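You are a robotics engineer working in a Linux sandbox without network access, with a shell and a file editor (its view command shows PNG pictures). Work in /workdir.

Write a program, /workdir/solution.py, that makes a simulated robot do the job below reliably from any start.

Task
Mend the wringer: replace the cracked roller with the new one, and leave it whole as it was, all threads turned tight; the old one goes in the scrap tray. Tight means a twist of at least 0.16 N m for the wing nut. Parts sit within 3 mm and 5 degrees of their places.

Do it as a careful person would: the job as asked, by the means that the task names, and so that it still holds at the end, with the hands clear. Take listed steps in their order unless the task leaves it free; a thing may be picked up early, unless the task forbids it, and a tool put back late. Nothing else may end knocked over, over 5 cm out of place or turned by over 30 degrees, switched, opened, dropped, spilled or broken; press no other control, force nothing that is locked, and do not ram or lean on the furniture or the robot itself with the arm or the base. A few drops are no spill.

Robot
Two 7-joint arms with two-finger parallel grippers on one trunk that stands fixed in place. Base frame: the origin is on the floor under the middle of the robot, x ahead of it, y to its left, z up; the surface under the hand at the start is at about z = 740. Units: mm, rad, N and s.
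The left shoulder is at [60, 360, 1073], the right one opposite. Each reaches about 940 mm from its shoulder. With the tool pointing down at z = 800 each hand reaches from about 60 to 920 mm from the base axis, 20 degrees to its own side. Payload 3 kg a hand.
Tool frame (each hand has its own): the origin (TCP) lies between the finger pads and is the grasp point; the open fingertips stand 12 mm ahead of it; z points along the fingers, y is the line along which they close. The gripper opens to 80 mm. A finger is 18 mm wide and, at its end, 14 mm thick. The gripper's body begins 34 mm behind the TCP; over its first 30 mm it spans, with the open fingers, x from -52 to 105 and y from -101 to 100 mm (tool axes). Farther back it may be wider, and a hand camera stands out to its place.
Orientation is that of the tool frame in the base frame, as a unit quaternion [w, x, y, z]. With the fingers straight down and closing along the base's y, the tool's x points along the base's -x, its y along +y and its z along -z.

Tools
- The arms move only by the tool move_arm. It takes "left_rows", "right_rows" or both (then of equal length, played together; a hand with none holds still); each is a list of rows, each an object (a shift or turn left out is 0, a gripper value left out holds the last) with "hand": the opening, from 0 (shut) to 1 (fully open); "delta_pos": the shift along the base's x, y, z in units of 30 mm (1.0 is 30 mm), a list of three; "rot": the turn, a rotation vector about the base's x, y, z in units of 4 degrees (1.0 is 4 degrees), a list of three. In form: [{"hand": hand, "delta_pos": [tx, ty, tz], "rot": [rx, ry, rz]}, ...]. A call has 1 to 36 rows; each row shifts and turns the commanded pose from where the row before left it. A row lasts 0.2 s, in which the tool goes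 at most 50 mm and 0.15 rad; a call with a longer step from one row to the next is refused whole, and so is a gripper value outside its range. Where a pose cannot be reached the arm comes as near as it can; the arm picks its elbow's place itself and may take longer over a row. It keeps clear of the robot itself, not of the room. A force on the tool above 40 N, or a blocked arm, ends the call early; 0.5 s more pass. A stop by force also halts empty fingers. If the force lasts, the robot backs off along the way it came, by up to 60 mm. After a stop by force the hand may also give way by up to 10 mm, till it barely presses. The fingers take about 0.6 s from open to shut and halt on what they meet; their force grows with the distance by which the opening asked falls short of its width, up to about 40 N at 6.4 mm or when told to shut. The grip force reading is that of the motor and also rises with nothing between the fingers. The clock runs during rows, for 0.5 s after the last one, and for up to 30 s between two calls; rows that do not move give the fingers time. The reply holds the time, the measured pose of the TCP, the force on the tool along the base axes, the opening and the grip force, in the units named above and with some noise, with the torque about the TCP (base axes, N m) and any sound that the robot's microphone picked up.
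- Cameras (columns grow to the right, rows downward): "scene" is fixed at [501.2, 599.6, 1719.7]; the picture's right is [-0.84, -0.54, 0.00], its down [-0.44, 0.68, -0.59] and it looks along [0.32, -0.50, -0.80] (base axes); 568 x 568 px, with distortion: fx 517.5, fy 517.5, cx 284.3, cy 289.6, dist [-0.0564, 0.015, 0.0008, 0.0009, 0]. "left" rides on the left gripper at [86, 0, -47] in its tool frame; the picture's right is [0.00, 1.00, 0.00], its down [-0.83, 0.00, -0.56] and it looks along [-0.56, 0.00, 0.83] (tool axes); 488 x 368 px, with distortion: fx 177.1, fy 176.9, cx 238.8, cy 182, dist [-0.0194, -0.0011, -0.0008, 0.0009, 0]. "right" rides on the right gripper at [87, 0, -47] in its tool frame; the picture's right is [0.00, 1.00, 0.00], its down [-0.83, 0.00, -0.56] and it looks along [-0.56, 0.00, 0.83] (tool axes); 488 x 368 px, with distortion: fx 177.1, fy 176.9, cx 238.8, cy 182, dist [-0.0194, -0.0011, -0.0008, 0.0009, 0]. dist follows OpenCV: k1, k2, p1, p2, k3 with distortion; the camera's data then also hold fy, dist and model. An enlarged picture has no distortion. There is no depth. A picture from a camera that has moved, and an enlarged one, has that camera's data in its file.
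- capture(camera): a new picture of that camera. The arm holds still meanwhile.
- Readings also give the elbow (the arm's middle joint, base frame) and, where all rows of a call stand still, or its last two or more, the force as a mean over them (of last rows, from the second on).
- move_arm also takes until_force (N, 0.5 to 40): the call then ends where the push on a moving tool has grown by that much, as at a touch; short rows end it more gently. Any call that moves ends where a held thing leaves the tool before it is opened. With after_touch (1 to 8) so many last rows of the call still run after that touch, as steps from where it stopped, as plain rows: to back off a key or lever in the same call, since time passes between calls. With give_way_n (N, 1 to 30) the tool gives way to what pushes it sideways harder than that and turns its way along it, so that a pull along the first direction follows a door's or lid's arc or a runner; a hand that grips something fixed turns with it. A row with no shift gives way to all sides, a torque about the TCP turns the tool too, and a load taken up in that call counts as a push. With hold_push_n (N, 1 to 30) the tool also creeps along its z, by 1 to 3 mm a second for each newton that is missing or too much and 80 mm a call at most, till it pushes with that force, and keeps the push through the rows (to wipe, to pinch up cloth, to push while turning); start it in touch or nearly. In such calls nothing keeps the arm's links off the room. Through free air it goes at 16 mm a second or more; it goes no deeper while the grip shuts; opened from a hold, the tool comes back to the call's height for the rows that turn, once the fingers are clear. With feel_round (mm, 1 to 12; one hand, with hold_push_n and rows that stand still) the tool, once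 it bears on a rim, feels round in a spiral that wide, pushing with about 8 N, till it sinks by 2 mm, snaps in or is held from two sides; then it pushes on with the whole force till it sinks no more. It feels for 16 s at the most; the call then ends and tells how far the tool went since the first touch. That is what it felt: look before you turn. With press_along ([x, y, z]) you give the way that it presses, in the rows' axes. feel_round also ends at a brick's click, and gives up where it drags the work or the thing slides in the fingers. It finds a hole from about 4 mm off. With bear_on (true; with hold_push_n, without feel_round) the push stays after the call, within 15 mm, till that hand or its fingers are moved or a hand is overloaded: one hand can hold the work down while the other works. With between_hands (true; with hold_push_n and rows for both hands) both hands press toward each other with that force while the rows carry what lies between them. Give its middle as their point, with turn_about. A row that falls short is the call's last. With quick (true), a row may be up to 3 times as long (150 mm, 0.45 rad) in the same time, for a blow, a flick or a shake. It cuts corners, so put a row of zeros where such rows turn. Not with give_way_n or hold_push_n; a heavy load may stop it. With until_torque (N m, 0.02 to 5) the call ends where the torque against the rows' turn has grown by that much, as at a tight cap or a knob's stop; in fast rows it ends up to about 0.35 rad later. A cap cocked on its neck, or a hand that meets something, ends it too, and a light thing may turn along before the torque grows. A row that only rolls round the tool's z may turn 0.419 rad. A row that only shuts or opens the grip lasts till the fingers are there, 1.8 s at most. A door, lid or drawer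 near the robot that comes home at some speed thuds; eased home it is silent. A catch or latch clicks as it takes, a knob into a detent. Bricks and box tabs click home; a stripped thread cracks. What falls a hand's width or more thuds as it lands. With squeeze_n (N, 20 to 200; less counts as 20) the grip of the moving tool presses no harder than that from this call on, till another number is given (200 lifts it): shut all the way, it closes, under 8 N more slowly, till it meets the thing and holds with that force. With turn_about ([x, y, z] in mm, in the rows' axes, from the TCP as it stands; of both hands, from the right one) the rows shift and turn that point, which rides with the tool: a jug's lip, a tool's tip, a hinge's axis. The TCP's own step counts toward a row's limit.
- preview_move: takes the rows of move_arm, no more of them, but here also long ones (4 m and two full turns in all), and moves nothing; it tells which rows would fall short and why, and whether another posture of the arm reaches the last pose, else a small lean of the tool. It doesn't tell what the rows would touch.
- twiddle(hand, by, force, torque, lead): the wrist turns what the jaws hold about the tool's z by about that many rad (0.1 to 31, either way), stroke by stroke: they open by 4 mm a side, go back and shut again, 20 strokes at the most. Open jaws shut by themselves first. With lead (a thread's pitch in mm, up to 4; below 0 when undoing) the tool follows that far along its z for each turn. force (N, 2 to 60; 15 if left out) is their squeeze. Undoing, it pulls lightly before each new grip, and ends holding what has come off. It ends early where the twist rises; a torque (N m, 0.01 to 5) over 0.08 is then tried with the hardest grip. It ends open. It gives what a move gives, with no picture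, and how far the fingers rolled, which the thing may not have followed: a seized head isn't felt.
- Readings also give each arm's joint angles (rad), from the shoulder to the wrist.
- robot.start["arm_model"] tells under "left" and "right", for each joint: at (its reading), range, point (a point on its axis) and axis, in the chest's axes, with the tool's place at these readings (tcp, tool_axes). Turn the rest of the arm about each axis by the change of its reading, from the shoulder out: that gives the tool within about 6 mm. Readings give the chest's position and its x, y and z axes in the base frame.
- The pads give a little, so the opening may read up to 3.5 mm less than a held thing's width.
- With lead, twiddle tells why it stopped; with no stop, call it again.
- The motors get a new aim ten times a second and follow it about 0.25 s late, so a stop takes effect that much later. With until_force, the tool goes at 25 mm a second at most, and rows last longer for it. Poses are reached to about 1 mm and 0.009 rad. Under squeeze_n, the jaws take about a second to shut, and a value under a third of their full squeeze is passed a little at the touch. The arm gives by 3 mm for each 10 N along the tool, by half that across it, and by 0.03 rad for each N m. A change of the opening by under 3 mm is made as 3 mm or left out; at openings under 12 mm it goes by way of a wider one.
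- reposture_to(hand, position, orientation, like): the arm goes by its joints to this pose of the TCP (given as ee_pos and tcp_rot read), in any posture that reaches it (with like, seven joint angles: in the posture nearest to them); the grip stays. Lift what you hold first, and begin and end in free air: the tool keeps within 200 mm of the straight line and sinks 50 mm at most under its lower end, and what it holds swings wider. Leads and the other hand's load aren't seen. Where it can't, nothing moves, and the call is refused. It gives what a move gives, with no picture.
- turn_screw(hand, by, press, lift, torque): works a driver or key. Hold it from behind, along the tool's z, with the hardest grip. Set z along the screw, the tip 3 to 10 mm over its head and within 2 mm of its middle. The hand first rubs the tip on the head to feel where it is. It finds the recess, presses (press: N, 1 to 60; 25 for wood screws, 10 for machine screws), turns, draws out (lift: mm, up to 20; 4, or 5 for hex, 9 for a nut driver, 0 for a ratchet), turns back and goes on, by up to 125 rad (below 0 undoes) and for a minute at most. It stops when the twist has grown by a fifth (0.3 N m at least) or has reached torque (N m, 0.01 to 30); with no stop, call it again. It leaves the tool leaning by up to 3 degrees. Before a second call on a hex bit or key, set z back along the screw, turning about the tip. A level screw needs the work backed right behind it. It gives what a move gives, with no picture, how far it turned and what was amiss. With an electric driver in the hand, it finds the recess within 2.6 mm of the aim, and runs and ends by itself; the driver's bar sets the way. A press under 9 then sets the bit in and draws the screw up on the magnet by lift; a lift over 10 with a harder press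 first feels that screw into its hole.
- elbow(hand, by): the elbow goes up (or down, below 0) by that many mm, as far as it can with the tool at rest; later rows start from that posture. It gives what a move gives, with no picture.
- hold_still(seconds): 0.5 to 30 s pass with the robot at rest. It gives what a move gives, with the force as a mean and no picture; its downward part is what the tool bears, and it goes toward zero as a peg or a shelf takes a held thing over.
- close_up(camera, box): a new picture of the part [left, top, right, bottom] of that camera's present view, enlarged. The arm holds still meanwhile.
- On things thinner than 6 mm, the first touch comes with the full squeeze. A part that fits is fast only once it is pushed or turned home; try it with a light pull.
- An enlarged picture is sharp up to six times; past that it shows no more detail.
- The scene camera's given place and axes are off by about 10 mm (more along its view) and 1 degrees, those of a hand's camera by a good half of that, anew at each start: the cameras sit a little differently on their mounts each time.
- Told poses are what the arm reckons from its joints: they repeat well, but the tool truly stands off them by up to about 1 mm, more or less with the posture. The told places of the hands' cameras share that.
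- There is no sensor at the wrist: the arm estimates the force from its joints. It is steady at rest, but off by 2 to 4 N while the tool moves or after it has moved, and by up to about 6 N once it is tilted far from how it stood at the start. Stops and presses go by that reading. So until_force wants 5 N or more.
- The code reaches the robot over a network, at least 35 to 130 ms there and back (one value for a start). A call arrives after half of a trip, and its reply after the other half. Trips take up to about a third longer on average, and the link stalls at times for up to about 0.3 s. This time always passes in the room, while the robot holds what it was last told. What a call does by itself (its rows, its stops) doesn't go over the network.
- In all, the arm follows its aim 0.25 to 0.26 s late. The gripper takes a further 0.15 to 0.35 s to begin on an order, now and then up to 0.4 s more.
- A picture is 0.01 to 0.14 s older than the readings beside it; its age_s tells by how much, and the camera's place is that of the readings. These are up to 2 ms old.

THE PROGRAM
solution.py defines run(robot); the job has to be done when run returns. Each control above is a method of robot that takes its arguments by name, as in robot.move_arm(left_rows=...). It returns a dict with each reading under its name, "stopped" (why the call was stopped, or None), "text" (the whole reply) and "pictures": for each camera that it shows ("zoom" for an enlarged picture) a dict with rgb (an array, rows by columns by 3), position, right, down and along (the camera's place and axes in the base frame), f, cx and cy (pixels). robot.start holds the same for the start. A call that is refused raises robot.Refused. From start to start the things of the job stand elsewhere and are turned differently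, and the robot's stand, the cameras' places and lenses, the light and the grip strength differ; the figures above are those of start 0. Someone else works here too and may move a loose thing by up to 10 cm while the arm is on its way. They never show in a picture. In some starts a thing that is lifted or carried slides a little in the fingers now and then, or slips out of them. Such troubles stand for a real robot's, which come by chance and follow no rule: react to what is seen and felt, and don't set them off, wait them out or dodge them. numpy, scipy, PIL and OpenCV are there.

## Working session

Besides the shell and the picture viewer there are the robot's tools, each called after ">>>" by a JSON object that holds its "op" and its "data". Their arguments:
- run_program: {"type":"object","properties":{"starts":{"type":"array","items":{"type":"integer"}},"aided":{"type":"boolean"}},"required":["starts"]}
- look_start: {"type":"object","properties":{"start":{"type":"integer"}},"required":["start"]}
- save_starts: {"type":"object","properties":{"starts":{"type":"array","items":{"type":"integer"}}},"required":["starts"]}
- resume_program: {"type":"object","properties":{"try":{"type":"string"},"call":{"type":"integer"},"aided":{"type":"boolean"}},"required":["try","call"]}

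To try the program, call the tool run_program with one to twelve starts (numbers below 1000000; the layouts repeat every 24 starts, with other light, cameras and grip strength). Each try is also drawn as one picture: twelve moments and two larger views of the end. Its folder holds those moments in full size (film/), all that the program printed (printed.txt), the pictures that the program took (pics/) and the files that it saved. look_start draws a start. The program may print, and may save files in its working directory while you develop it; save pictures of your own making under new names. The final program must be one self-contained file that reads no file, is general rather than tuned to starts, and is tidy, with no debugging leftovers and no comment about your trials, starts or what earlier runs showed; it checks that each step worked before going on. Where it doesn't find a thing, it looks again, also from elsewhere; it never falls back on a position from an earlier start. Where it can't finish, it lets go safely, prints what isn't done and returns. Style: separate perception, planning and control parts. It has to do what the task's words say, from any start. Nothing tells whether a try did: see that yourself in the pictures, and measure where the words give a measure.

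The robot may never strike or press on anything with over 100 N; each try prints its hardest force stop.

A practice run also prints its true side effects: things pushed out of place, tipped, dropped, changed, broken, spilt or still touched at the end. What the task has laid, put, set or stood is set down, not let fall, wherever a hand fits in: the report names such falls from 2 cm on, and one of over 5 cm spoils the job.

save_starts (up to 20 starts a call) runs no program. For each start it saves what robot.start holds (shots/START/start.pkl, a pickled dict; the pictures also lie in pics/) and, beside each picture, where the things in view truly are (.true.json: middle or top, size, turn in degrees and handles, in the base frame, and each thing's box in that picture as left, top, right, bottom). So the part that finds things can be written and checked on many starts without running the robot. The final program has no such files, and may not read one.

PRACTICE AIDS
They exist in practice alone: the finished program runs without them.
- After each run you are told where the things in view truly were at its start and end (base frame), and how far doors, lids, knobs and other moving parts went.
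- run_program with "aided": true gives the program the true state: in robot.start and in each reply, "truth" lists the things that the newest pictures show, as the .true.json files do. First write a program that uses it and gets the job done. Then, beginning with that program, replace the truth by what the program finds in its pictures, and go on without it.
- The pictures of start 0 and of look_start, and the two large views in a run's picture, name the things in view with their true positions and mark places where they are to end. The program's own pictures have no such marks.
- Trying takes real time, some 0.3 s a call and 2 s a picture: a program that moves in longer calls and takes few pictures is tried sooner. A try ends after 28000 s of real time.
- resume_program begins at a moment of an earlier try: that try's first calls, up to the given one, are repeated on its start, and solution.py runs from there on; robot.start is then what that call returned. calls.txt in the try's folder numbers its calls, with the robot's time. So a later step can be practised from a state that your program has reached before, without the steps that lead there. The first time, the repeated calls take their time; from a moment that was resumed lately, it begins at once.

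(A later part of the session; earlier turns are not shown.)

```bash
cd /workdir; cat src/3_perception.py
```

```text
# ======================================================================================
# Perception
# ======================================================================================

GOOD_SUPPORT = 0.58


class Mount:
    """How a camera truly sits, relative to its told pose."""

    def __init__(self, pose=IDENTITY):
        self.pose = pose


def told_pose(picture):
    axes = np.c_[picture["right"], picture["down"], picture["along"]]
    return make_pose(picture["position"], Rotation.from_matrix(axes).as_matrix())


class View:
    """A picture as a pinhole image in logarithmic colours, with the hands that stood in it."""

    def __init__(self, picture, mount, hands=()):
        self.f, self.centre = picture["f"], np.array([picture["cx"], picture["cy"]])
        rgb = picture["rgb"]
        if "dist" in picture:
            lenses = [np.array([[self.f, 0, self.centre[0]], [0, fy, self.centre[1]], [0, 0, 1]])
                      for fy in (picture["fy"], self.f)]
            rgb = cv2.undistort(rgb, lenses[0], np.array(picture["dist"], float), None, lenses[1])
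        self.colours = cv2.GaussianBlur(np.log(rgb.astype(np.float32) + 30), (0, 0), 0.7)
        self.size = np.array(rgb.shape[1::-1])
        self.told, self.mount, self.hands = told_pose(picture), mount, list(hands)

    @property
    def pose(self):
        return self.told @ self.mount.pose

    def project(self, points):
        """The pixels of base-frame points, and whether they lie inside the picture."""
        local = transform(inverse(self.pose), points)
        pixels = self.centre + self.f * local[..., :2] / np.maximum(local[..., 2:], 1e-3)
        return pixels, (local[..., 2] > 15) & ((pixels > 3) & (pixels < self.size - 4)).all(-1)

    def sees(self, points, things=()):
        seen = self.project(points)[1]
        for thing in [*self.hands, *things]:
            if seen.any():
                seen[seen] = ~thing.hides(place_of(self.pose), points[seen])
        return seen

    def sample(self, pixels):
        """The colours at a two-dimensional array of pixels."""
        return cv2.remap(self.colours, np.clip(pixels, -9, 9999).astype(np.float32), None,
                         cv2.INTER_LINEAR, borderMode=cv2.BORDER_REPLICATE)

    def tint_map(self, grid, tint, scenery=()):
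        """The tint at a grid of points, with NaN where they are not seen."""
        values = self.sample(self.project(grid)[0]) @ np.float32(tint)
        return np.where(self.sees(grid, scenery), values, np.nan)


class Edges:
    """The edges that a thing should show in a view, and the colour steps found across them."""

    FAINTEST = 0.05

    def __init__(self, view, thing, others):
        self.view, self.thing = view, thing
        eye = place_of(view.pose)
        nearest = max(thing.distance(eye), 40)
        points, steps = thing.shape.outline(transform(inverse(thing.pose), eye), np.clip(6 * nearest / view.f, 0.8, 6))
        seen = view.sees(transform(thing.pose, points), others)
        self.points, steps = points[seen], steps[seen]
        self.to_camera = inverse(view.pose) @ thing.pose
        self.seen_from_camera = transform(self.to_camera, self.points)
        self.scales = view.f / self.seen_from_camera[:, 2]
        self.pixels = view.project(transform(thing.pose, self.points))[0]
        along = view.project(transform(thing.pose, self.points + steps))[0] - self.pixels
        self.lengths = np.minimum(np.linalg.norm(along, axis=1), 10)
        self.tangents = unit(along)
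        self.normals = self.tangents[:, ::-1] * [1, -1]

    def spreads(self, doubt):
        """A doubt in mm, as pixels at each point."""
        return np.clip(doubt * self.scales, 1.2, 30)

    def strengths(self, reach):
        """Offsets along the normals in half pixels, and how strong the colour step is at each."""
        offsets = np.arange(-2 * reach - 2, 2 * reach + 3) / 2
        lines = self.pixels[:, None] + offsets[:, None] * self.normals[:, None]
        colours = sum(self.view.sample(lines + aside * self.tangents[:, None]) for aside in (-1.5, 0, 1.5)) / 3
        return offsets[2:-2], np.linalg.norm(colours[:, 4:] - colours[:, :-4], axis=2)

    def match(self, spreads):
        """For each point, the offset of the likeliest colour step, and how clear that is (0 to 1)."""
        offsets, strength = self.strengths(int(2.5 * spreads.max()) + 1)
        offsets, before, middle, after = offsets[1:-1], strength[:, :-2], strength[:, 1:-1], strength[:, 2:]
        peaks = (middle >= before) & (middle > after) & (middle > self.FAINTEST)
        likelihood = peaks * np.sqrt(middle) * np.exp(-0.5 * (offsets / spreads[:, None]) ** 2)
        best = np.arange(len(middle)), likelihood.argmax(1)
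        bend = np.minimum(before[best] - 2 * middle[best] + after[best], -1e-6)
        found = offsets[best[1]] + np.clip((before[best] - after[best]) / bend / 4, -0.5, 0.5)
        return found, peaks[best] * np.minimum(middle[best] / 0.2, 1)

    def jacobians(self):
        """How the points move along their normals with a twist of the thing, and of the camera."""
        seen = self.seen_from_camera
        rate = np.c_[self.normals, -(self.normals * seen[:, :2]).sum(1) / seen[:, 2]] * self.scales[:, None]
        local = rate @ self.to_camera[:3, :3]
        return np.c_[local, np.radians(np.cross(self.points, local))], -np.c_[rate, np.radians(np.cross(seen, rate))]


def freedom(mm, degrees):
    """Standard deviations of a pose along and about its own axes."""
    return np.r_[np.broadcast_to(mm, 3), np.broadcast_to(degrees, 3)].astype(float)


def level_freedom(pose, mm, degrees):
    """The same, from standard deviations along a pose's heading, across it and upward."""
    shares = (turn(Z, -heading(pose)) @ pose)[:3, :3].T ** 2
    return np.sqrt(np.r_[shares @ np.square(mm), shares @ np.square(degrees)])


def visible_edges(views, things, scenery):
    found = [Edges(view, thing, [*things, *scenery]) for view in views for thing in things]
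    return [edges for edges in found if len(edges.points)]


def align(views, things, free, doubt, scenery=(), rounds=8):
    """Moves the things and mounts in `free` until the things' edges lie on those in the views.

    `free` maps each of them to the standard deviations of its present pose, `doubt` is how far
    off the edges may be at first, and `scenery` is what may hide them.
    """
    slots = {item: slice(6 * k, 6 * k + 6) for k, item in enumerate(free)}
    priors = {item: item.pose for item in free}
    stiffness = 1 / np.concatenate(list(free.values())) ** 2
    for reach in np.geomspace(doubt, 0.3, rounds):
        terms = []
        for edges in visible_edges(views, things, scenery):
            spreads = edges.spreads(reach)
            offsets, clarity = edges.match(spreads)
            rows = np.zeros((len(offsets), len(stiffness)))
            for item, jacobian in zip((edges.thing, edges.view.mount), edges.jacobians()):
                if item in slots:
                    rows[:, slots[item]] = jacobian
            terms.append((rows, offsets, spreads, clarity * edges.lengths / 8))
        if not terms:
            return
        rows, offsets, spreads, weights = map(np.concatenate, zip(*terms))
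        drift = np.concatenate([to_twist(inverse(priors[item]) @ item.pose) for item in free])
        step = np.zeros(len(stiffness))
        for tolerance in (2, 1, 0.7, 0.5, 0.5):
            misfit = (offsets - rows @ step) / (tolerance * spreads)
            weighted = rows.T * weights * (1.2 / spreads) / (1 + misfit ** 2) ** 2
            step = np.linalg.solve(weighted @ rows + np.diag(stiffness), weighted @ offsets - stiffness * drift)
        for item, slot in slots.items():
            item.pose = item.pose @ from_twist(step[slot])


def support(views, things, scenery=(), tolerance=0.3):
    """The share of the things' visible outline that lies on edges in the views."""
    total = matched = 0.0
    for edges in visible_edges(views, things, scenery):
        spreads = edges.spreads(tolerance)
        offsets, clarity = edges.match(spreads)
        total += edges.lengths.sum()
        matched += (edges.lengths * np.sqrt(clarity) * (np.abs(offsets) < spreads)).sum()
    return matched / max(total, 150)


def scan(views, thing, leeway, scenery):
    """Moves a thing, within its leeway, to where most colour steps meet its outline."""
    found = visible_edges(views, [thing], scenery)
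    if not found:
        return
    rates = np.concatenate([edges.jacobians()[0] for edges in found])
    reach = int(np.clip(4 * np.linalg.norm(rates * leeway, axis=1).mean(), 5, 90))
    gains = np.concatenate([np.tanh(edges.strengths(reach)[1] / 0.3) * edges.lengths[:, None] for edges in found])
    few = slice(None, None, len(rates) // 400 + 1)
    rates, gains = rates[few], np.float32(gains[few])
    random = np.random.default_rng(0)
    elite = random.normal(size=(40, 6)) * 1.3 * leeway
    for _ in range(7):
        spread = elite - elite.mean(0)
        twists = np.r_[elite, elite.mean(0) + random.normal(size=(1500, len(elite))) @ spread / 5.5]
        blur = max(0.3 * (spread @ rates.T).std(0).mean(), 1)
        soft = cv2.GaussianBlur(gains, (int(6 * blur) | 1, 1), blur)
        columns = np.clip(np.rint(2 * (twists @ rates.T + reach)).astype(int), 0, 4 * reach)
        scores = soft[np.arange(len(rates)), columns].sum(1) * (1 - 0.005 * ((twists / leeway) ** 2).sum(1))
        elite = twists[np.argsort(-scores)[:40]]
    thing.pose = thing.pose @ from_twist(elite[0])


def best_fit(views, shape, guesses, leeway, scenery=()):
    """Fits a shape from each of several poses; gives the best pose and its support."""
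    fits = [(-np.inf, None, 0.0)]
    for guess, scans in itertools.product(guesses, (0, 2)):
        thing = Thing(shape, guess)
        for share in (1, 0.4)[:scans]:
            scan(views, thing, share * leeway, scenery)
        align(views, [thing], {thing: leeway}, 1.5, scenery, rounds=6)
        quality = support(views, [thing], scenery, 0.3 if len(views) == 1 else 0.55)
        excess = np.maximum(np.abs(to_twist(inverse(guess) @ thing.pose)) / leeway - 2.2, 0)
        fits.append((quality - min(0.06 * excess @ excess, 0.15), thing.pose, quality))
    return max(fits, key=lambda fit: fit[0])[1:]


def level_grid(centre, radius, height, cell):
    axis = np.arange(-radius, radius + cell / 2, cell)
    xs, ys = np.meshgrid(centre[0] + axis, centre[1] + axis)
    return np.dstack([xs, ys, np.full(xs.shape, height)])


def peaks_of(scores, apart, count):
    """The indices of the highest local maxima of a map."""
    tops = np.argwhere((scores == cv2.dilate(scores, np.ones((apart, apart), np.uint8))) & (scores > 0))
    return sorted(map(tuple, tops), key=lambda index: -scores[index])[:count]


def patch_masks(length, width, cell, angle):
    """Averaging masks for a turned rectangle, and for a strip beside each of its four sides."""
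    gap = 4 + 0.1 * width
    grid = level_grid((0, 0), cell * np.ceil((np.hypot(length, width) / 2 + gap + 12) / cell), 0, cell)
    x, y = np.moveaxis(transform(turn(Z, -angle), grid)[..., :2], -1, 0)
    along, across = np.abs(x) < length / 2, np.abs(y) < width / 2
    masks = [along & across]
    masks += [along & (np.abs(side * y - width / 2 - gap - 5) < 5) for side in BOTH]
    masks += [across & (np.abs(end * x - length / 2 - gap - 5) < 5) for end in BOTH]
    return [np.float32(mask / mask.sum()) for mask in masks]


def spot(view, kind, centre, radius, floor, scenery, count=3):
    """Places and headings on a level floor at which a part's tint stands out as its outline would."""
    length, width, height = kind.patch
    cell = min(4.0, width / 7)
    grid = level_grid(centre, radius + length / 2, floor + height, cell)
    tint = view.tint_map(grid, kind.tint, scenery)
    unseen = np.isnan(tint)
    if unseen.all():
        return []
    tint[unseen] = np.median(tint[~unseen])
    angles = np.arange(0, 180, np.clip(np.degrees(0.6 * width / length), 4, 20))
    scores = []
    for angle in angles:
        inside, *around = [cv2.filter2D(tint, -1, mask) for mask in patch_masks(length, width, cell, angle)]
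        scores.append(inside - (np.mean(around, axis=0) + np.max(around, axis=0)) / 2)
    best, which = np.max(scores, axis=0), np.argmax(scores, axis=0)
    return [shift(*grid[index][:2], floor) @ turn(Z, angles[which[index]])
            for index in peaks_of(best, int(40 / cell) | 1, count) if best[index] > 0.1]


def spot_wringer(views):
    """Poses at which the wringer may stand: where two green posts rise at the right distance."""
    cell, heights = 5, TABLE_HEIGHT + np.arange(30, 140, 20)
    column = 0
    for height in heights:
        grid = level_grid((700, 0), 450, height, cell)
        green = np.array([view.tint_map(grid, (-1, 1, 0)) for view in views])
        votes = np.where(np.isnan(green), 0.25, np.clip(green / 0.15 - 0.9, 0, 1))
        column = column + np.float32(votes.min(0) * ((~np.isnan(green)).sum(0) > 1))
    column = cv2.GaussianBlur(column, (0, 0), 2)
    posts = [(column[index], grid[index][:2]) for index in peaks_of(column, 9, 6)]
    guesses = []
    for (strength, first), (other_strength, second) in itertools.combinations(posts, 2):
        span = (first - second) * np.sign(first[1] - second[1])
        if abs(np.linalg.norm(span) - 246) < 45:
            pose = shift(*(first + second) / 2, TABLE_HEIGHT) @ turn(Z, np.degrees(np.arctan2(span[1], span[0])))
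            guesses.append((strength * other_strength, pose))
    return [pose for _, pose in sorted(guesses, key=lambda guess: -guess[0])[:3]]


class TableTop:
    """Where the wood of the table top shows, and where its left and right sides are."""

    CELL = 6

    def __init__(self, views, frame):
        self.grid = level_grid(place_of(frame.pose), 900, frame.pose[2, 3], self.CELL)
        distance = frame.distance(self.grid)
        votes = np.zeros(distance.shape, np.float32)
        for view in views:
            warmth = view.tint_map(self.grid, (1, -1.35, 0.35))
            beside = warmth[(distance > 40) & (distance < 140) & ~np.isnan(warmth)]
            if len(beside) > 200:
                votes += np.nan_to_num(np.clip(warmth - np.percentile(beside, 65) + 0.08, -0.04, 0.06))
        wood = cv2.morphologyEx(np.uint8(cv2.GaussianBlur(votes, (0, 0), 1) > 0.005), cv2.MORPH_OPEN, np.ones((7, 7)))
        labels = cv2.connectedComponents(wood | (distance < 60))[1]
        top = labels == labels.flat[distance.argmin()]
        near = top[:, np.abs(self.grid[0, :, 0] - frame.pose[0, 3]) < 150]
        ys = np.where(near, self.grid[:, :1, 1], np.nan)[:, near.any(0)]
        self.sides = np.median(np.nanmin(ys, axis=0)), np.median(np.nanmax(ys, axis=0))
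        top = binary_fill_holes(top)
        self.to_edge = self.CELL * (distance_transform_edt(top) - distance_transform_edt(~top))

    def cells(self, points):
        index = np.rint((points[..., :2] - self.grid[0, 0, :2]) / self.CELL)
        return np.clip(index, 0, len(self.grid) - 1).astype(np.int32)

    def margin(self, point):
        """How far a point lies inside the table's edges; negative outside."""
        column, row = self.cells(point)
        return self.to_edge[row, column]

    def room(self, taken):
        """A map of the distance from the things in `taken`, each with its margin."""
        free = np.ones(self.to_edge.shape, np.uint8)
        for thing, margin in taken:
            outline = cv2.convexHull(self.cells(thing.points()))
            cv2.fillConvexPoly(free, outline, 0)
            cv2.polylines(free, [outline], True, 0, int(2 * margin / self.CELL) + 1)
        return self.CELL * distance_transform_edt(free)


def calibrate(views, wringer, mount):
    """Finds a camera's mount and the wringer's pose from views all round it; gives their support."""
    fits = [(view, *best_fit([view], wringer.shape, [wringer.pose], freedom(10, (0.6, 0.6, 1)))) for view in views]
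    good = [(view, pose) for view, pose, quality in fits if quality > GOOD_SUPPORT]
    if len(good) < 4:
        return 0.0
    rows = np.concatenate([np.c_[np.eye(3), -view.pose[:3, :3]] for view, _ in good])
    solution = np.linalg.lstsq(rows, np.concatenate([place_of(pose) for _, pose in good]), rcond=None)[0]
    wringer.pose = shift(*solution[:3]) @ turn(Z, np.median([heading(pose) for _, pose in good]))
    mount.pose = mount.pose @ shift(*solution[3:])
    views = [view for view, _ in good]
    align(views, [wringer], {wringer: freedom(3, (0.1, 0.1, 1)), mount: freedom(4, 0.8)}, 3, rounds=10)
    return support(views, [wringer])
```

```bash
cd /workdir; cat src/4_planning.py
```

```text
# ======================================================================================
# Planning
# ======================================================================================

DOWN = turn(Y, 180)
CAMERA_DIP = 56.0       # of a hand camera's view below the horizontal while the tool points down
LOOK_BACK = 70.0        # from a grasp to the pose that looks at it
STEEPEST = 52.0         # tilt of the tool
TILTED = [turn(Y, tilt) @ DOWN for tilt in sorted(range(-50, 51), key=abs)]
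REGRASP_COST = 200.0
CLEARANCE = 14.0        # of a moving hand and its load
CARRY_HEIGHT = 58.0     # of a load: above any loose thing on the table, yet with little way to fall

# From the wrist: z along the forearm, y along the wrist's hinge, where its housing stands out
FOREARM = Shape([cylinder(57, (-250, 55)), box((-46, 46), (0, 131), (-125, 50))])


def finger_solids(opening):
    section = np.array([(0, 12), (0, -34), (34, -34), (30, -14), (16, 12)]) + (opening / 2, 0)
    return [prism(section, (-9, 9), turn(Z, 90 * side) @ turn(X, 90)) for side in BOTH]


@functools.cache
def hand_shape(opening):
    """The room that a hand takes up: its fingers, its body, the camera's bracket across that, and the wrist."""
    return Shape(finger_solids(opening) + [box((-33, 33), (-103, 103), (-100, -33)),
                                           box((-54, 108), (-26, 26), (-100, -33)),
                                           box((-56, 56), (-105, 105), (-170, -100)),
                                           box((-65, 65), (-65, 65), (-270, -170))])


@functools.cache
def hand_front(opening):
    """What a hand hides from its own camera."""
    return Shape(finger_solids(opening) + [box((-52, 38), (-101, 101), (-64, -34))], grain=3)


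def tool_yaw(tool):
    return np.degrees(np.arctan2(-tool[0, 1], tool[1, 1]))


def tool_tilt(tool):
    return 180 - slant(tool)


@dataclass(frozen=True, eq=False)
class Hold:
    """A way to grip a part."""

    cost: float
    pose: np.ndarray            # of the tool in the part's frame
    width: float                # between the fingers; 0 if they only bear on the part
    delivers: bool = False      # whether the part can be built in with it
    lifts: bool = True          # whether it can carry the part, or only slide it
    low: bool = False           # whether the fingertips go down to the face that the part lies on
    overturns: bool = False     # whether tilting the hand turns the part over

    @property
    def opening(self):
        return round(self.width + 22) if self.width else 0


@functools.cache
def grips_of(kind):
    """The holds across an upright part."""
    small = kind is NUT
    offsets = range(-kind.grip_span, kind.grip_span + 1, 12)
    leans = range(-36, 37, 6) if small else (-34, -26, -18, -12, -6, 0, 6, 12, 18, 26, 34)
    sways = (-18, -9, 0, 9, 18) if small else (0,)
    return [Hold(0.3 * abs(offset) + 0.006 * offset ** 2 + 1.5 * abs(lean) + abs(sway) + 8 * rank,
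                 turn(Z, flip + sway) @ shift(offset, 0, height) @ turn(Y, lean) @ DOWN, kind.width,
                 delivers=abs(offset) < 30 and abs(lean) <= (0 if small else 18), lifts=abs(offset) <= kind.lift_span)
            for offset, lean, sway, flip, (rank, height)
            in itertools.product(offsets, leans, sways, (0, 180), enumerate(kind.grip_heights))]


@functools.cache
def leg_pinches():
    """Holds on a leg of the yoke."""
    return [Hold(20 + 4 * back, shift(end * 115, y, z) @ turn(X, angle) @ turn(Z, flip) @ DOWN @ shift(z=-back),
                 16, overturns=True)
            for end, y, z, angle, flip, back
            in itertools.product(BOTH, (-8, 0, 8), (-8, -13, -18), range(0, 360, 6), (90, -90), (3, 5.5, 8))]


def low_holds(pose):
    """Holds on a nut however it lies, best from wing tip to wing tip."""
    holds = []
    for yaw, lean in itertools.product(range(0, 360, 15), range(-40, 41, 8)):
        by_tips, aside = yaw % 180 == 90, np.clip(lean / 4, -6, 6)
        x, y, _ = transform(pose, (0, 0, 7 if by_tips else -1))
        height = NUT.shape.bottom(pose) + 1.2 + (9 - abs(aside)) * abs(np.sin(np.radians(lean)))
        tool = shift(x, y, height) @ turn(Z, heading(pose) + yaw) @ turn(Y, lean) @ DOWN @ shift(aside, 0, -12)
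        across = transform(inverse(tool) @ pose, NUT.shape.starts)[:, 1]
        holds.append(Hold(30 + 0.1 * lean ** 2 + (0 if by_tips else 100 + abs(wrap(yaw, 180))),
                          inverse(pose) @ tool @ shift(y=(across.min() + across.max()) / 2),
                          np.ptp(across), low=True, overturns=by_tips))
    return holds


@functools.cache
def axle_pinches():
    """Holds on an end of a roller's axle."""
    return [Hold(90 + abs(lean), turn(Z, flip) @ shift(end * 115, 0, 1) @ turn(Y, end * lean) @ DOWN, 16, lifts=False)
            for end, flip, lean in itertools.product(BOTH, (0, 180), (0, 12, 24, 36))]


def fingertip_drags(kind, pose):
    """Ways to bear on the top of a part with the shut fingers."""
    top, holds = transform(pose, kind.shape.starts)[:, 2].max(), []
    offsets = np.unique(np.linspace(-kind.grip_span, kind.grip_span, 7))
    for offset, yaw, lean in itertools.product(offsets, range(0, 360, 30), range(-36, 37, 12)):
        x, y, _ = transform(pose, (offset, 0, kind.grip_heights[0]))
        tip = shift(x, y, top + 3) @ turn(Z, heading(pose) + yaw) @ turn(Y, lean) @ DOWN
        holds.append(Hold(300 + 0.3 * abs(offset) + 0.5 * abs(lean) + 0.3 * abs(wrap(yaw, 90)),
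                          inverse(pose) @ tip @ shift(9 * np.sign(lean), 0, -12), 0, lifts=False))
    return holds


def holds_on(kind, pose):
    if kind.round:
        return grips_of(kind) + axle_pinches()
    special = low_holds(pose) if kind is NUT else leg_pinches() if kind is YOKE else []
    return grips_of(kind) + special + fingertip_drags(kind, pose)


@functools.cache
def fits_round(kind, hold):
    """Whether the open hand keeps off the part in a hold."""
    part = Thing(kind.shape, IDENTITY)
    fingers, hand = hand_front(round(hold.width + 6)), hand_shape(hold.opening)
    return Thing(fingers, hold.pose).gap_to(part) >= 1 and Thing(hand, hold.pose).gap_to(part) >= 2


def rolled(kind, pose):
    """Poses that mean the same for a round part, each with the cost of tilting the hand to it."""
    if not kind.round:
        return [(0, pose)]
    along = pose[:3, 0]
    upright = make_pose(place_of(pose), np.c_[along, unit(np.cross(Z, along)), unit(Z - along[2] * along)])
    return [(abs(tilt), upright @ turn(X, tilt)) for tilt in range(-36, 37, 6)]


def landing(kind, pose):
    """The roll at which a part comes to lie when it is let go in this attitude, and the cost of that."""
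    if kind.round:
        return 0, 3 * abs(angle_between(pose[:3, 0], Z) - 90)
    if slant(pose) <= kind.rights_at:
        return 0, 3 * slant(pose)
    rest = min(kind.rests, key=lambda rest: abs(slant(pose) - rest))
    drop = abs(slant(pose) - rest)
    return np.copysign(rest, pose[2, 1]), 3 * rest + 2 * drop if rest and drop < 13 else np.inf


def levelled(kind, grip, opening):
    """The most nearly upright pose in which a gripped part can be set on the plane z = 0, with its cost."""
    def lowered(pose):
        pose = make_pose((0, 0, 0), (turn(Z, -heading(pose)) @ pose)[:3, :3])
        return raised(pose, -kind.shape.bottom(pose))

    def hand_cost(pose):
        tool = lowered(pose) @ inverse(grip)
        fingers, hand = hand_front(opening).bottom(tool), hand_shape(opening).bottom(tool)
        return 0 if fingers > -6 and hand >= min(fingers, 4) else np.inf

    poses = [tilted @ grip for tilted in TILTED]
    cost, pose = cheapest([(landing(kind, pose)[1], pose) for pose in poses], hand_cost)
    if pose is None:
        return cost, None
    return cost, raised(lowered(pose), max(-hand_shape(opening).bottom(lowered(pose) @ inverse(grip)), 0))


@functools.cache
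def best_holds(kind, roll):
    """The holds to take for a part that rests at this roll on a bare table."""
    pose, found = kind.shape.resting(roll), [(np.inf, None)]
    for hold in sorted(holds_on(kind, pose), key=lambda hold: hold.cost):
        tool = pose @ hold.pose
        if (hold.lifts and hold.cost < min(cost for cost, _ in found) + 4 and tool_tilt(tool) < STEEPEST
                and hand_shape(hold.opening).bottom(tool) > -0.5 and fits_round(kind, hold)):
            found.append((hold.cost + levelled(kind, inverse(hold.pose), hold.opening)[0], hold))
    least = min(cost for cost, _ in found)
    return [hold for cost, hold in found if cost < least + 3]


def cheapest(options, extra_cost):
    """Of (cost, option) pairs, the one that is cheapest with its extra cost; None if none will do."""
    best = (np.inf, None)
    for cost, option in sorted(options, key=lambda pair: pair[0]):
        if cost >= best[0]:
            break
        cost += extra_cost(option)
        if cost < best[0]:
            best = (cost, option)
    return best


def rising(value, ease, limit, slope):
    """A cost that is nothing up to `ease`, then grows, steeply near `limit`, and is endless past that."""
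    share = (value - ease) / (limit - ease)
    return np.inf if share > 1 else slope * max(share, 0) + 500 * max(share - 0.8, 0)


class Reach:
    """Where an arm can put its tool."""

    WRIST_BACK, WRIST_OFFSET, LONGEST = 207.0, 88.0, 711.0
    MIDDLE_TWIST, TWIST_RANGE = -45.0, 162.0

    def __init__(self, shoulder):
        self.shoulder = shoulder
        self.side = np.sign(shoulder[1])
        self.home = shift(560, self.side * 400, 1090) @ turn(Y, 10) @ DOWN

    def bearing(self, tool):
        x, y, _ = place_of(tool) - self.shoulder
        return np.degrees(np.arctan2(y, x))

    def twist(self, tool):
        """About how far the last joint is from the middle of its range."""
        return wrap(self.side * (tool_yaw(tool) - self.bearing(tool)) - self.MIDDLE_TWIST)

    def twisted(self, tool, twist):
        """The pose turned about the vertical till it has that twist."""
        spin = turn(Z, self.side * (twist - self.twist(tool)))
        return make_pose(place_of(tool), (spin @ tool)[:3, :3])

    def wrist(self, tool):
        """The place of the wrist, seen from the shoulder."""
        axis = tool[:3, 2]
        span = place_of(tool) - self.WRIST_BACK * axis - self.shoulder
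        return span - self.WRIST_OFFSET * unit(span - (span @ axis) * axis)

    def stretch(self, tool):
        return np.linalg.norm(self.wrist(tool))

    def forearm(self, tool):
        """The forearm, as low as the elbow may hold it."""
        wrist = self.wrist(tool)
        along, hinge = unit(wrist), unit(np.cross(wrist, tool[:3, 2]))
        pose = make_pose(self.shoulder + wrist, np.c_[np.cross(hinge, along), hinge, along])
        return Thing(FOREARM, pose @ turn(Y, 10))

    def strain(self, tool):
        stretch = self.stretch(tool)
        if stretch < 380 or tool_tilt(tool) > STEEPEST:
            return np.inf
        return rising(stretch, 675, self.LONGEST, 18) + rising(abs(self.twist(tool)), 105, self.TWIST_RANGE, 18)

    def line(self, start, target, step, turn_step):
        """Poses along a straight move, which turns the way round that the wrist allows."""
        spin = self.side * (self.twist(target) - self.twist(start)) + self.bearing(target) - self.bearing(start)
        tilt = to_twist(turn(Z, -spin) @ target @ inverse(start))[3:]
        way = place_of(target) - place_of(start)
        count = int(max(np.linalg.norm(way) / step, (abs(spin) + np.linalg.norm(tilt)) / turn_step)) + 1
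        return [make_pose(place_of(start) + share * way, (turn(Z, share * spin) @ turn(tilt, share) @ start)[:3, :3])
                for share in np.linspace(0, 1, count + 1)[1:]]

    def path(self, stops, step, turn_step):
        return [pose for leg in itertools.pairwise(stops) for pose in self.line(*leg, step, turn_step)]


class Planner:
    """Chooses grasps, places, viewpoints and routes for one arm."""

    def __init__(self, reach, world, team):
        self.reach, self.world, self.team = reach, world, team

    def serves(self, part):
        """Whether this arm is one to bring a part to where it is to go."""
        goal = place_of(self.world.destinations(part)[0])
        if part.kind is NUT:
            return self.reach.side * goal[1] > 0
        return np.linalg.norm((goal - self.reach.shoulder)[:2]) < 870

    def arm_cost(self, tool):
        """The cost of a pose for the arm: its strain, and how near its forearm comes to the wringer."""
        cost = self.reach.strain(tool)
        if cost < np.inf and (self.reach.shoulder + self.reach.wrist(tool))[2] < self.world.table_height + 330:
            forearm = self.reach.forearm(tool)
            room = min(forearm.gap_to(thing) for thing in (self.world.frame, self.world.bar) if thing.pose is not None)
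            cost += rising(-room, -24, 0, 15)
        return cost

    def visit_cost(self, tool, opening, lift, obstacles):
        """The cost of bringing the open hand to a pose along its axis, and of lifting it from there."""
        poses = [tool, backed(tool, 25), backed(tool, LOOK_BACK), raised(tool, lift / 2), raised(tool, lift)]
        shape = hand_shape(opening)
        if shape.bottom(tool) < self.world.table_height - 0.5:
            return np.inf
        cost = self.arm_cost(tool)
        if cost < np.inf:
            cost = max(cost, *(self.reach.strain(pose) for pose in poses))
        for pose in poses:
            if cost < np.inf:
                hand = Thing(shape, pose)
                room = min(hand.gap_to(thing) for thing in obstacles)
                cost += rising(-room, -8, 0.5, 10) * (1 if pose is tool else 0.2)
        return cost

    def arrival(self, part, grip):
        """The best pose in which a gripped part can be brought to where it is to go, with its cost."""
        kind, world = part.kind, self.world
        if kind is NUT and not self.serves(part):
            return np.inf, None
        options = [(cost + 5 * rank + (30 if flip and kind in (BAR, YOKE) else 0), pose @ turn(Z, flip))
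                   for rank, goal in enumerate(world.destinations(part))
                   for cost, pose in rolled(kind, goal) for flip in (0, 180)]
        obstacles = world.things(part, world.tray, *([world.bar] if kind is NUT else []))
        return cheapest(options, lambda pose: self.visit_cost(pose @ inverse(grip), kind.width + 10,
                                                              kind.entry + 20, obstacles))

    def regrip_cost(self, part, place, roll, obstacles):
        """The cost of taking a part well where it rests at this roll, for an arm that can bring it on."""
        pose = place @ part.shape.resting(roll)
        return min([np.inf] + [planner.visit_cost(pose @ hold.pose, hold.opening, 50, obstacles) for planner in self.team
                               if planner.serves(part) for hold in best_holds(part.kind, roll)])

    def clear_slides(self, part):
        """The shifts along the table that take a part to where its middle can be gripped, with their costs."""
        world, obstacles = self.world, self.world.things(part)
        start = shift(*part.pose[:2, 3], max(part.bottom(), world.table_height)) @ turn(Z, heading(part.pose))
        leeways = [min(part.gap_to(thing) - 1, 3) for thing in obstacles]
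        roll, brink = landing(part.kind, part.pose)[0], 75 if part.kind.round else 40
        slides = []
        for along, aside in itertools.product(range(-160, 161, 20), range(-100, 101, 20)):
            way = start[:3, :3] @ (along, aside, 0)
            cost = 0.2 * np.linalg.norm(way) + rising(-world.table.margin(place_of(start) + way), -120, -brink, 20)
            passes = [Thing(part.shape, shift(*share * way) @ part.pose) for share in np.linspace(0, 1, 6)[1:]]
            if cost < np.inf and all(each.gap_to(thing) > leeway for each in passes
                                     for thing, leeway in zip(obstacles, leeways)):
                slides.append((cost + self.regrip_cost(part, shift(*way) @ start, roll, obstacles), way))
        return [(cost, way) for cost, way in slides if cost < np.inf]

    def slide(self, part, tool, opening, slides):
        """The best of those shifts for a hand that grips the part at `tool`, with its cost."""
        obstacles = self.world.things(part)
        return cheapest(slides, lambda way: sum(self.visit_cost(shift(*share * way) @ tool, opening, 0, obstacles)
                                                for share in (1 / 3, 2 / 3, 1)) / 3)

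    def grasp(self, part, to_deliver, avoid=()):
        """The cost of the best grasp and of what follows it, its hold, and the part's pose as the hold means it.

        With `to_deliver`, a hold that takes the part straight to where it is to go is preferred.
        """
        kind, holds, obstacles = part.kind, holds_on(part.kind, part.pose), self.world.things(part)
        options = [(hold.cost + cost + REGRASP_COST * (not hold.lifts), (hold, pose))
                   for cost, pose in rolled(kind, part.pose)
                   for hold in holds if tool_tilt(pose @ hold.pose) < STEEPEST]
        slides = functools.cache(self.clear_slides)

        @functools.cache
        def carrying_cost(hold):
            grip = inverse(hold.pose)
            cost = levelled(kind, grip, hold.opening)[0]
            if not to_deliver:
                return cost
            return min(cost + REGRASP_COST, self.arrival(part, grip)[0] if hold.delivers else np.inf)

        def extra_cost(option):
            hold, pose = option
            tool = pose @ hold.pose
            cost = self.visit_cost(tool, hold.opening, kind.entry + 20, obstacles)
            if cost == np.inf or not fits_round(kind, hold):
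                return np.inf
            cost += 20 * sum(separation(tool, other) < 20 for other in avoid)
            return cost + (carrying_cost(hold) if hold.lifts else self.slide(part, tool, hold.opening, slides(part))[0])

        cost, option = cheapest(options, extra_cost)
        hold, pose = option or (None, None)
        if hold and hold.lifts and (not to_deliver or carrying_cost(hold) >= REGRASP_COST):
            cost += min(0.5 * self.parking(part, inverse(hold.pose), hold.opening)[0], 1000)
        return cost, hold, pose

    def parking(self, part, grip, opening, avoid=()):
        """A pose on the bare table that is easy to take again, with its cost.

        It keeps off the table's edges, off other things, and off those in `avoid` by the margin given with each.
        """
        world, kind = self.world, part.kind
        attitude, goal = levelled(kind, grip, opening)[1], world.destinations(part)[0]
        if attitude is None:
            return np.inf, None
        taken = [(thing, 25 if thing in (world.new_roller, world.tray) else 0) for thing in world.things(part)]
        maps = world.table.to_edge, world.table.room([*taken, *avoid]), world.table.room([(world.frame, 0)])
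        spots = np.array([(x, y, world.table_height) for x in range(400, 900, 12)
                          for y in np.arange(world.table.sides[0] + 130, world.table.sides[1] - 130, 12)])
        spots = spots[np.linalg.norm((spots - self.reach.shoulder)[:, :2], axis=1) < 900]
        carry = sum(np.linalg.norm((spots - place_of(pose))[:, :2], axis=1) for pose in (part.pose, goal))
        half = kind.shape.starts[:, 0].max()
        options = []
        for angle in heading(goal) + np.arange(0, 360, 15):
            spine = transform(turn(Z, angle), np.outer(np.linspace(-half, half, 11), X))
            columns, rows = world.table.cells(spots[:, None] + spine).T
            edge, room, lane = (distances[rows, columns].min(0) - kind.width / 2 for distances in maps)
            costs = (1.5 * np.maximum(85 - edge, 0) + np.maximum(50 - room, 0)
                     + (0 if kind is NUT else 0.8) * np.maximum(130 - lane, 0)
                     + 0.07 * carry + 0.04 * abs(wrap(angle - heading(goal))))
            fit = (edge > (50 if kind.round else 25)) & (room > 14)
            options += [(cost, (place, angle)) for cost, place in zip(costs[fit], spots[fit])]
        obstacles = [*world.things(part), Thing(ROLLER_SHAPE, world.destinations(world.old_roller)[0])]
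        wanted = [Thing(ROLLER_SHAPE, pose) for pose in world.kept_free if not kind.round]
        roll = landing(kind, attitude)[0]

        def extra_cost(option):
            place = shift(*option[0]) @ turn(Z, option[1])
            tool = place @ attitude @ inverse(grip)
            cost = 2 * self.reach.strain(raised(tool, LOOK_BACK))
            if cost < np.inf:
                room = min(Thing(hand_shape(opening), tool).gap_to(thing) for thing in obstacles)
                cost += rising(-room, -26, -8, 20) + self.arm_cost(tool)
            if cost < np.inf:
                cost += min(self.regrip_cost(part, place, roll, obstacles), 2 * REGRASP_COST)
                cost += 40 * any(Thing(part.shape, place @ attitude).gap_to(roller) < 25 for roller in wanted)
            return cost

        cost, option = cheapest(options, extra_cost)
        return cost, None if option is None else shift(*option[0]) @ turn(Z, option[1]) @ attitude

    def regrasp_places(self):
        """A place, if there is one, where the new roller could be laid down to be gripped anew."""
        roller = self.world.new_roller
        hold = best_holds(roller.kind, 0)[0]
        place = self.parking(roller, inverse(hold.pose), hold.opening)[1]
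        return [] if place is None else [place]

    def viewpoint(self, camera, target, wish, movers, obstacles, avoid=()):
        """The tool pose whose camera looks at a point most nearly as wished: (azimuth, dip, distance).

        A hand with a load looks past it, to one side.
        """
        options, asides = [], (0,) if len(movers) == 1 else (160, -160)
        for *change, aside in itertools.product((0, 15, -15, 30, -30, 60, -60), (0, 10, -10, -20),
                                                (0, 40, 90, 160, 260), asides):
            azimuth, dip, distance = np.add(wish, change)
            rotation = turn(Z, azimuth) @ turn(Y, dip - CAMERA_DIP) @ DOWN @ make_pose((0, 0, 0), camera[:3, :3])
            options.append((np.abs(change) @ (1, 1.5, 0.3),
                            shift(*target) @ rotation @ shift(aside, 0, -distance) @ inverse(camera)))
        sides = self.world.table.sides if self.world.table else (-np.inf, np.inf)

        def extra_cost(tool):
            if tool_tilt(tool) > 42 or not sides[0] + 120 < tool[1, 3] < sides[1] - 120:
                return np.inf
            cost = self.arm_cost(tool)
            if cost == np.inf or any(separation(tool, other) < 50 for other in avoid):
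                return np.inf
            return cost if self.room(tool, movers, obstacles) > 2 * CLEARANCE else np.inf

        return cheapest(options, extra_cost)[1]

    def room(self, tool, movers, obstacles):
        """How far `movers`, pairs of a shape and its pose in the tool, keep off the table and the obstacles."""
        things = [Thing(shape, tool @ held) for shape, held in movers]
        return min(*(thing.bottom() - self.world.table_height for thing in things),
                   *(thing.gap_to(obstacle) for thing in things for obstacle in obstacles))

    def route(self, start, target, movers, obstacles):
        """The stops of the lowest clear way to a target at one height; None if there is none."""
        def lifted(pose, height):
            return raised(pose, max(height - pose[2, 3], 0))

        for detour, height in itertools.product(((), (self.reach.home,)), range(760, 1180, 20)):
            if height >= min(start[2, 3], target[2, 3]) - 20:
                stops = [lifted(start, height), *detour, lifted(target, height)]
                if all(self.reach.stretch(pose) < Reach.LONGEST + 4 and self.room(pose, movers, obstacles) > CLEARANCE
                       for pose in [stops[0], *self.reach.path(stops, 20, 10)]):
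                    return [*stops, target]
        return None

    def skim(self, corners, movers, load):
        """Stops along a track, each as low as the load, which is the last of the movers, can be carried there."""
        track, obstacles = [corners[0], *self.reach.path(corners, 24, 8)], self.world.things(load)
        heights = np.array([pose[2, 3] for pose in track])
        for index, pose in enumerate(track[1:-1], 1):
            lowest = raised(pose, self.world.table_height + CARRY_HEIGHT - load.shape.bottom(pose @ movers[-1][1]))
            extra = STUD_TOP + 40 - CARRY_HEIGHT
            while extra > 0 and (spare := self.room(raised(lowest, extra), movers, obstacles) - CLEARANCE) > 6:
                extra = max(extra - spare, 0)
            heights[index] = lowest[2, 3] + extra
        apart = np.abs(np.subtract.outer(*2 * [np.arange(len(track))]))
        heights = (heights - 45 * np.maximum(apart - 1, 0)).max(1)
        return [raised(pose, height - pose[2, 3]) for pose, height in zip(track, heights)] + [corners[-1]]

    def hazard(self, stops, load, grip):
        """The harm that a fall might do along a way: more from a height, near an edge and by the wringer."""
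        world, total = self.world, 0.0
        for tool in self.reach.path(stops, 25, 9):
            height = load.shape.bottom(tool @ grip) - world.table_height
            fallen = Thing(load.shape, raised(tool @ grip, 8 - height))
            gap = min(fallen.gap_to(world.frame), fallen.gap_to(world.crank))
            by_wringer = (10 if load.kind.round else 4) if gap < 5 else 2 * (gap < 55)
            far = max(np.linalg.norm((place_of(fallen.pose) - self.reach.shoulder)[:2]) - 780, 0) / 20
            near_edge = max(100 - world.table.margin(place_of(fallen.pose)), 0) / 80
            total += (height + 20) * (1 + by_wringer + far + near_edge)
        return total

    def carrying_route(self, start, target, movers, obstacles, load):
        """The stops of a way that keeps a load low and over the bare table; None if there is none."""
        order = 1 if start[2, 3] > target[2, 3] else -1
        high, low = [start, target][::order]
        along, across, _ = self.world.frame.pose[:3, :3].T
        abreast = along * (along @ (place_of(low) - place_of(high)))
        tracks = [[high, low]] + [[high, *(shift(*aside * across + share * abreast) @ high for share in shares), low]
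                                  for aside in (90, 135, -90, -135) for shares in ((0,), (0, 0.5), (0, 0.85))]
        ways = [self.skim(track[::order], movers, load) for track in tracks
                if all(self.reach.strain(corner) < np.inf for corner in track[1:-1])]

        def blocked(stops):
            free = all(self.arm_cost(tool) < np.inf and self.room(tool, movers, obstacles) > CLEARANCE - 2
                       for tool in stops[1:-2])
            return 0 if free else np.inf

        return cheapest([(self.hazard([start, *stops], load, movers[-1][1]), stops) for stops in ways], blocked)[1]
```

```bash
cd /workdir; cat src/5_control.py
```

```text
# ======================================================================================
# Control
# ======================================================================================

ROW_MM, ROW_DEGREES, MOST_ROWS, FULL_OPENING = 30.0, 4.0, 36, 80.0


class Robot:
    """The robot's tools, its newest readings and its two arms."""

    def __init__(self, tools):
        self.tools, self.readings = tools, dict(tools.start)
        self.left, self.right = Arm(self, "left"), Arm(self, "right")
        self.arms = (self.left, self.right)

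    def call(self, tool, **arguments):
        try:
            reply = getattr(self.tools, tool)(**arguments)
        except self.tools.Refused as refusal:
            raise Setback(f"{tool} was refused: {refusal}") from refusal
        self.readings.update(reply)
        return reply

    def other(self, arm):
        return self.right if arm is self.left else self.left

    def scene(self):
        return View(self.call("capture", camera="scene")["pictures"]["scene"], Mount())


class Arm:
    """One arm with its fingers, its camera and the part that it carries.

    `aim` is the pose that it is commanded to, and `grip` the pose of its load in the tool.
    """

    def __init__(self, robot, name):
        self.robot, self.name = robot, name
        start = robot.readings
        shoulder = start["chest position"] + start["arm_model"][name]["point"][0] @ np.array(start["chest axes"])
        self.reach = Reach(shoulder)
        picture = start["pictures"][name]
        self.lens = View(picture, Mount())
        self.told_camera = inverse(self.pose) @ self.lens.told
        self.aim = self.pose
        self.load = self.hold = self.grip = None

    def reading(self, key):
        return np.array(self.robot.readings[f"{self.name}_{key}"], float)

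    @property
    def pose(self):
        return make_pose(self.reading("ee_pos"), Rotation.from_quat(np.roll(self.reading("tcp_rot"), -1)).as_matrix())

    @property
    def gap(self):
        return float(self.reading("finger_gap"))

    @property
    def camera(self):
        """The camera's true pose in the tool."""
        return self.told_camera @ self.lens.mount.pose

    def hand(self):
        return Thing(hand_shape(round(self.gap)), self.pose)

    def look(self, points=None):
        """A picture from this hand, enlarged round the points if there are any."""
        pixels = []
        if points is not None:
            self.lens.told = self.pose @ self.told_camera
            pixels, inside = self.lens.project(points)
            pixels = pixels[inside]
        if len(pixels):
            half = np.maximum(0.55 * np.ptp(pixels, axis=0) + 8, self.lens.size / 11)
            middle = (pixels.min(0) + pixels.max(0)) / 2
            corners = np.clip([middle - half, middle + half], 0, self.lens.size)
            picture = self.robot.call("close_up", camera=self.name, box=corners.astype(int).ravel().tolist())
        else:
            picture = self.robot.call("capture", camera=self.name)
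        hands = [Thing(hand_front(round(self.gap) + 2), self.pose), self.robot.other(self).hand()]
        return View(next(iter(picture["pictures"].values())), self.lens.mount, hands)

    def rows(self, poses):
        rows = [{"delta_pos": ((place_of(after) - place_of(before)) / ROW_MM).tolist(),
                 "rot": (to_twist(after @ inverse(before))[3:] / ROW_DEGREES).tolist()}
                for before, after in itertools.pairwise([self.aim, *poses])]
        return {f"{self.name}_rows": rows}

    def can_follow(self, stops):
        preview = self.robot.call("preview_move", **self.rows(self.reach.path([self.aim, *stops], 150, 30)))
        return "would meet" not in preview["text"]

    def play(self, poses, **until):
        """Goes through poses, one in each row; tells whether the force or torque in `until` ended that."""
        for first in range(0, len(poses), MOST_ROWS):
            part = poses[first:first + MOST_ROWS]
            stopped = self.robot.call("move_arm", **self.rows(part), **until)["stopped"]
            strayed = separation(self.pose, part[-1]) > 9
            self.aim = self.pose if stopped or strayed else part[-1]
            for arm in self.robot.arms:
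                arm.follow_load()
            if stopped and until and "asked" in stopped:
                return True
            if stopped or strayed:
                raise Setback(stopped or f"the {self.name} hand fell short")
        return False

    def follow_load(self):
        part = self.load
        if part:
            part.pose = self.pose @ self.grip
            if self.gap < 2:
                self.load, part.lost = None, True
                raise Setback(f"the {part.name} slipped out of the fingers")

    def move(self, *stops, step=40.0):
        """Moves through free air, which also shows how far the arm stands off its aim."""
        self.play([*self.reach.path([self.aim, *stops], step, min(step, 8)), stops[-1]])
        self.aim = blend(self.aim, self.pose, 0.4)

    def feel(self, target, force=7.0):
        """Moves slowly; tells whether a touch ended the move."""
        return self.play(self.reach.line(self.aim, target, 4, 4), until_force=force)

    def rise(self, height):
        self.move(raised(self.aim, height), step=20)

    def roll(self, angle, pitch=0.0, step=23.0, **until):
        """Turns the tool about its own axis, counter-clockwise from above, along a thread."""
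        angles = np.linspace(0, angle, int(np.ceil(abs(angle) / step)) + 1)[1:]
        return self.play([backed(self.aim, pitch * each / 360) @ turn(Z, -each) for each in angles], **until)

    def set_fingers(self, opening, **limit):
        self.robot.call("move_arm", **{f"{self.name}_rows": [{"hand": opening / FULL_OPENING}]}, **limit)

    def open(self, opening):
        self.load = None
        if abs(self.gap - opening) > 3:
            self.set_fingers(opening)

    def close(self, width, gently=False):
        """Shuts the fingers; tells whether they met something of that width, or gently, anything at all."""
        self.set_fingers(0, squeeze_n=20 if gently else 200)
        return (6 if gently else width - 4.5) < self.gap < width + 3

    def is_anchored(self):
        """Tugs gently at what the fingers hold; tells whether that kept the hand down."""
        aim, height = self.aim, self.pose[2, 3]
        self.play(2 * [raised(aim, 4)])
        if self.pose[2, 3] > height + 2.5:
            return False
        self.play([aim])
        return True

    def twist_felt(self):
        """The torque about the vertical, at rest."""
        self.robot.call("hold_still", seconds=0.5)
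        return self.reading("ft_torque")[2]
```

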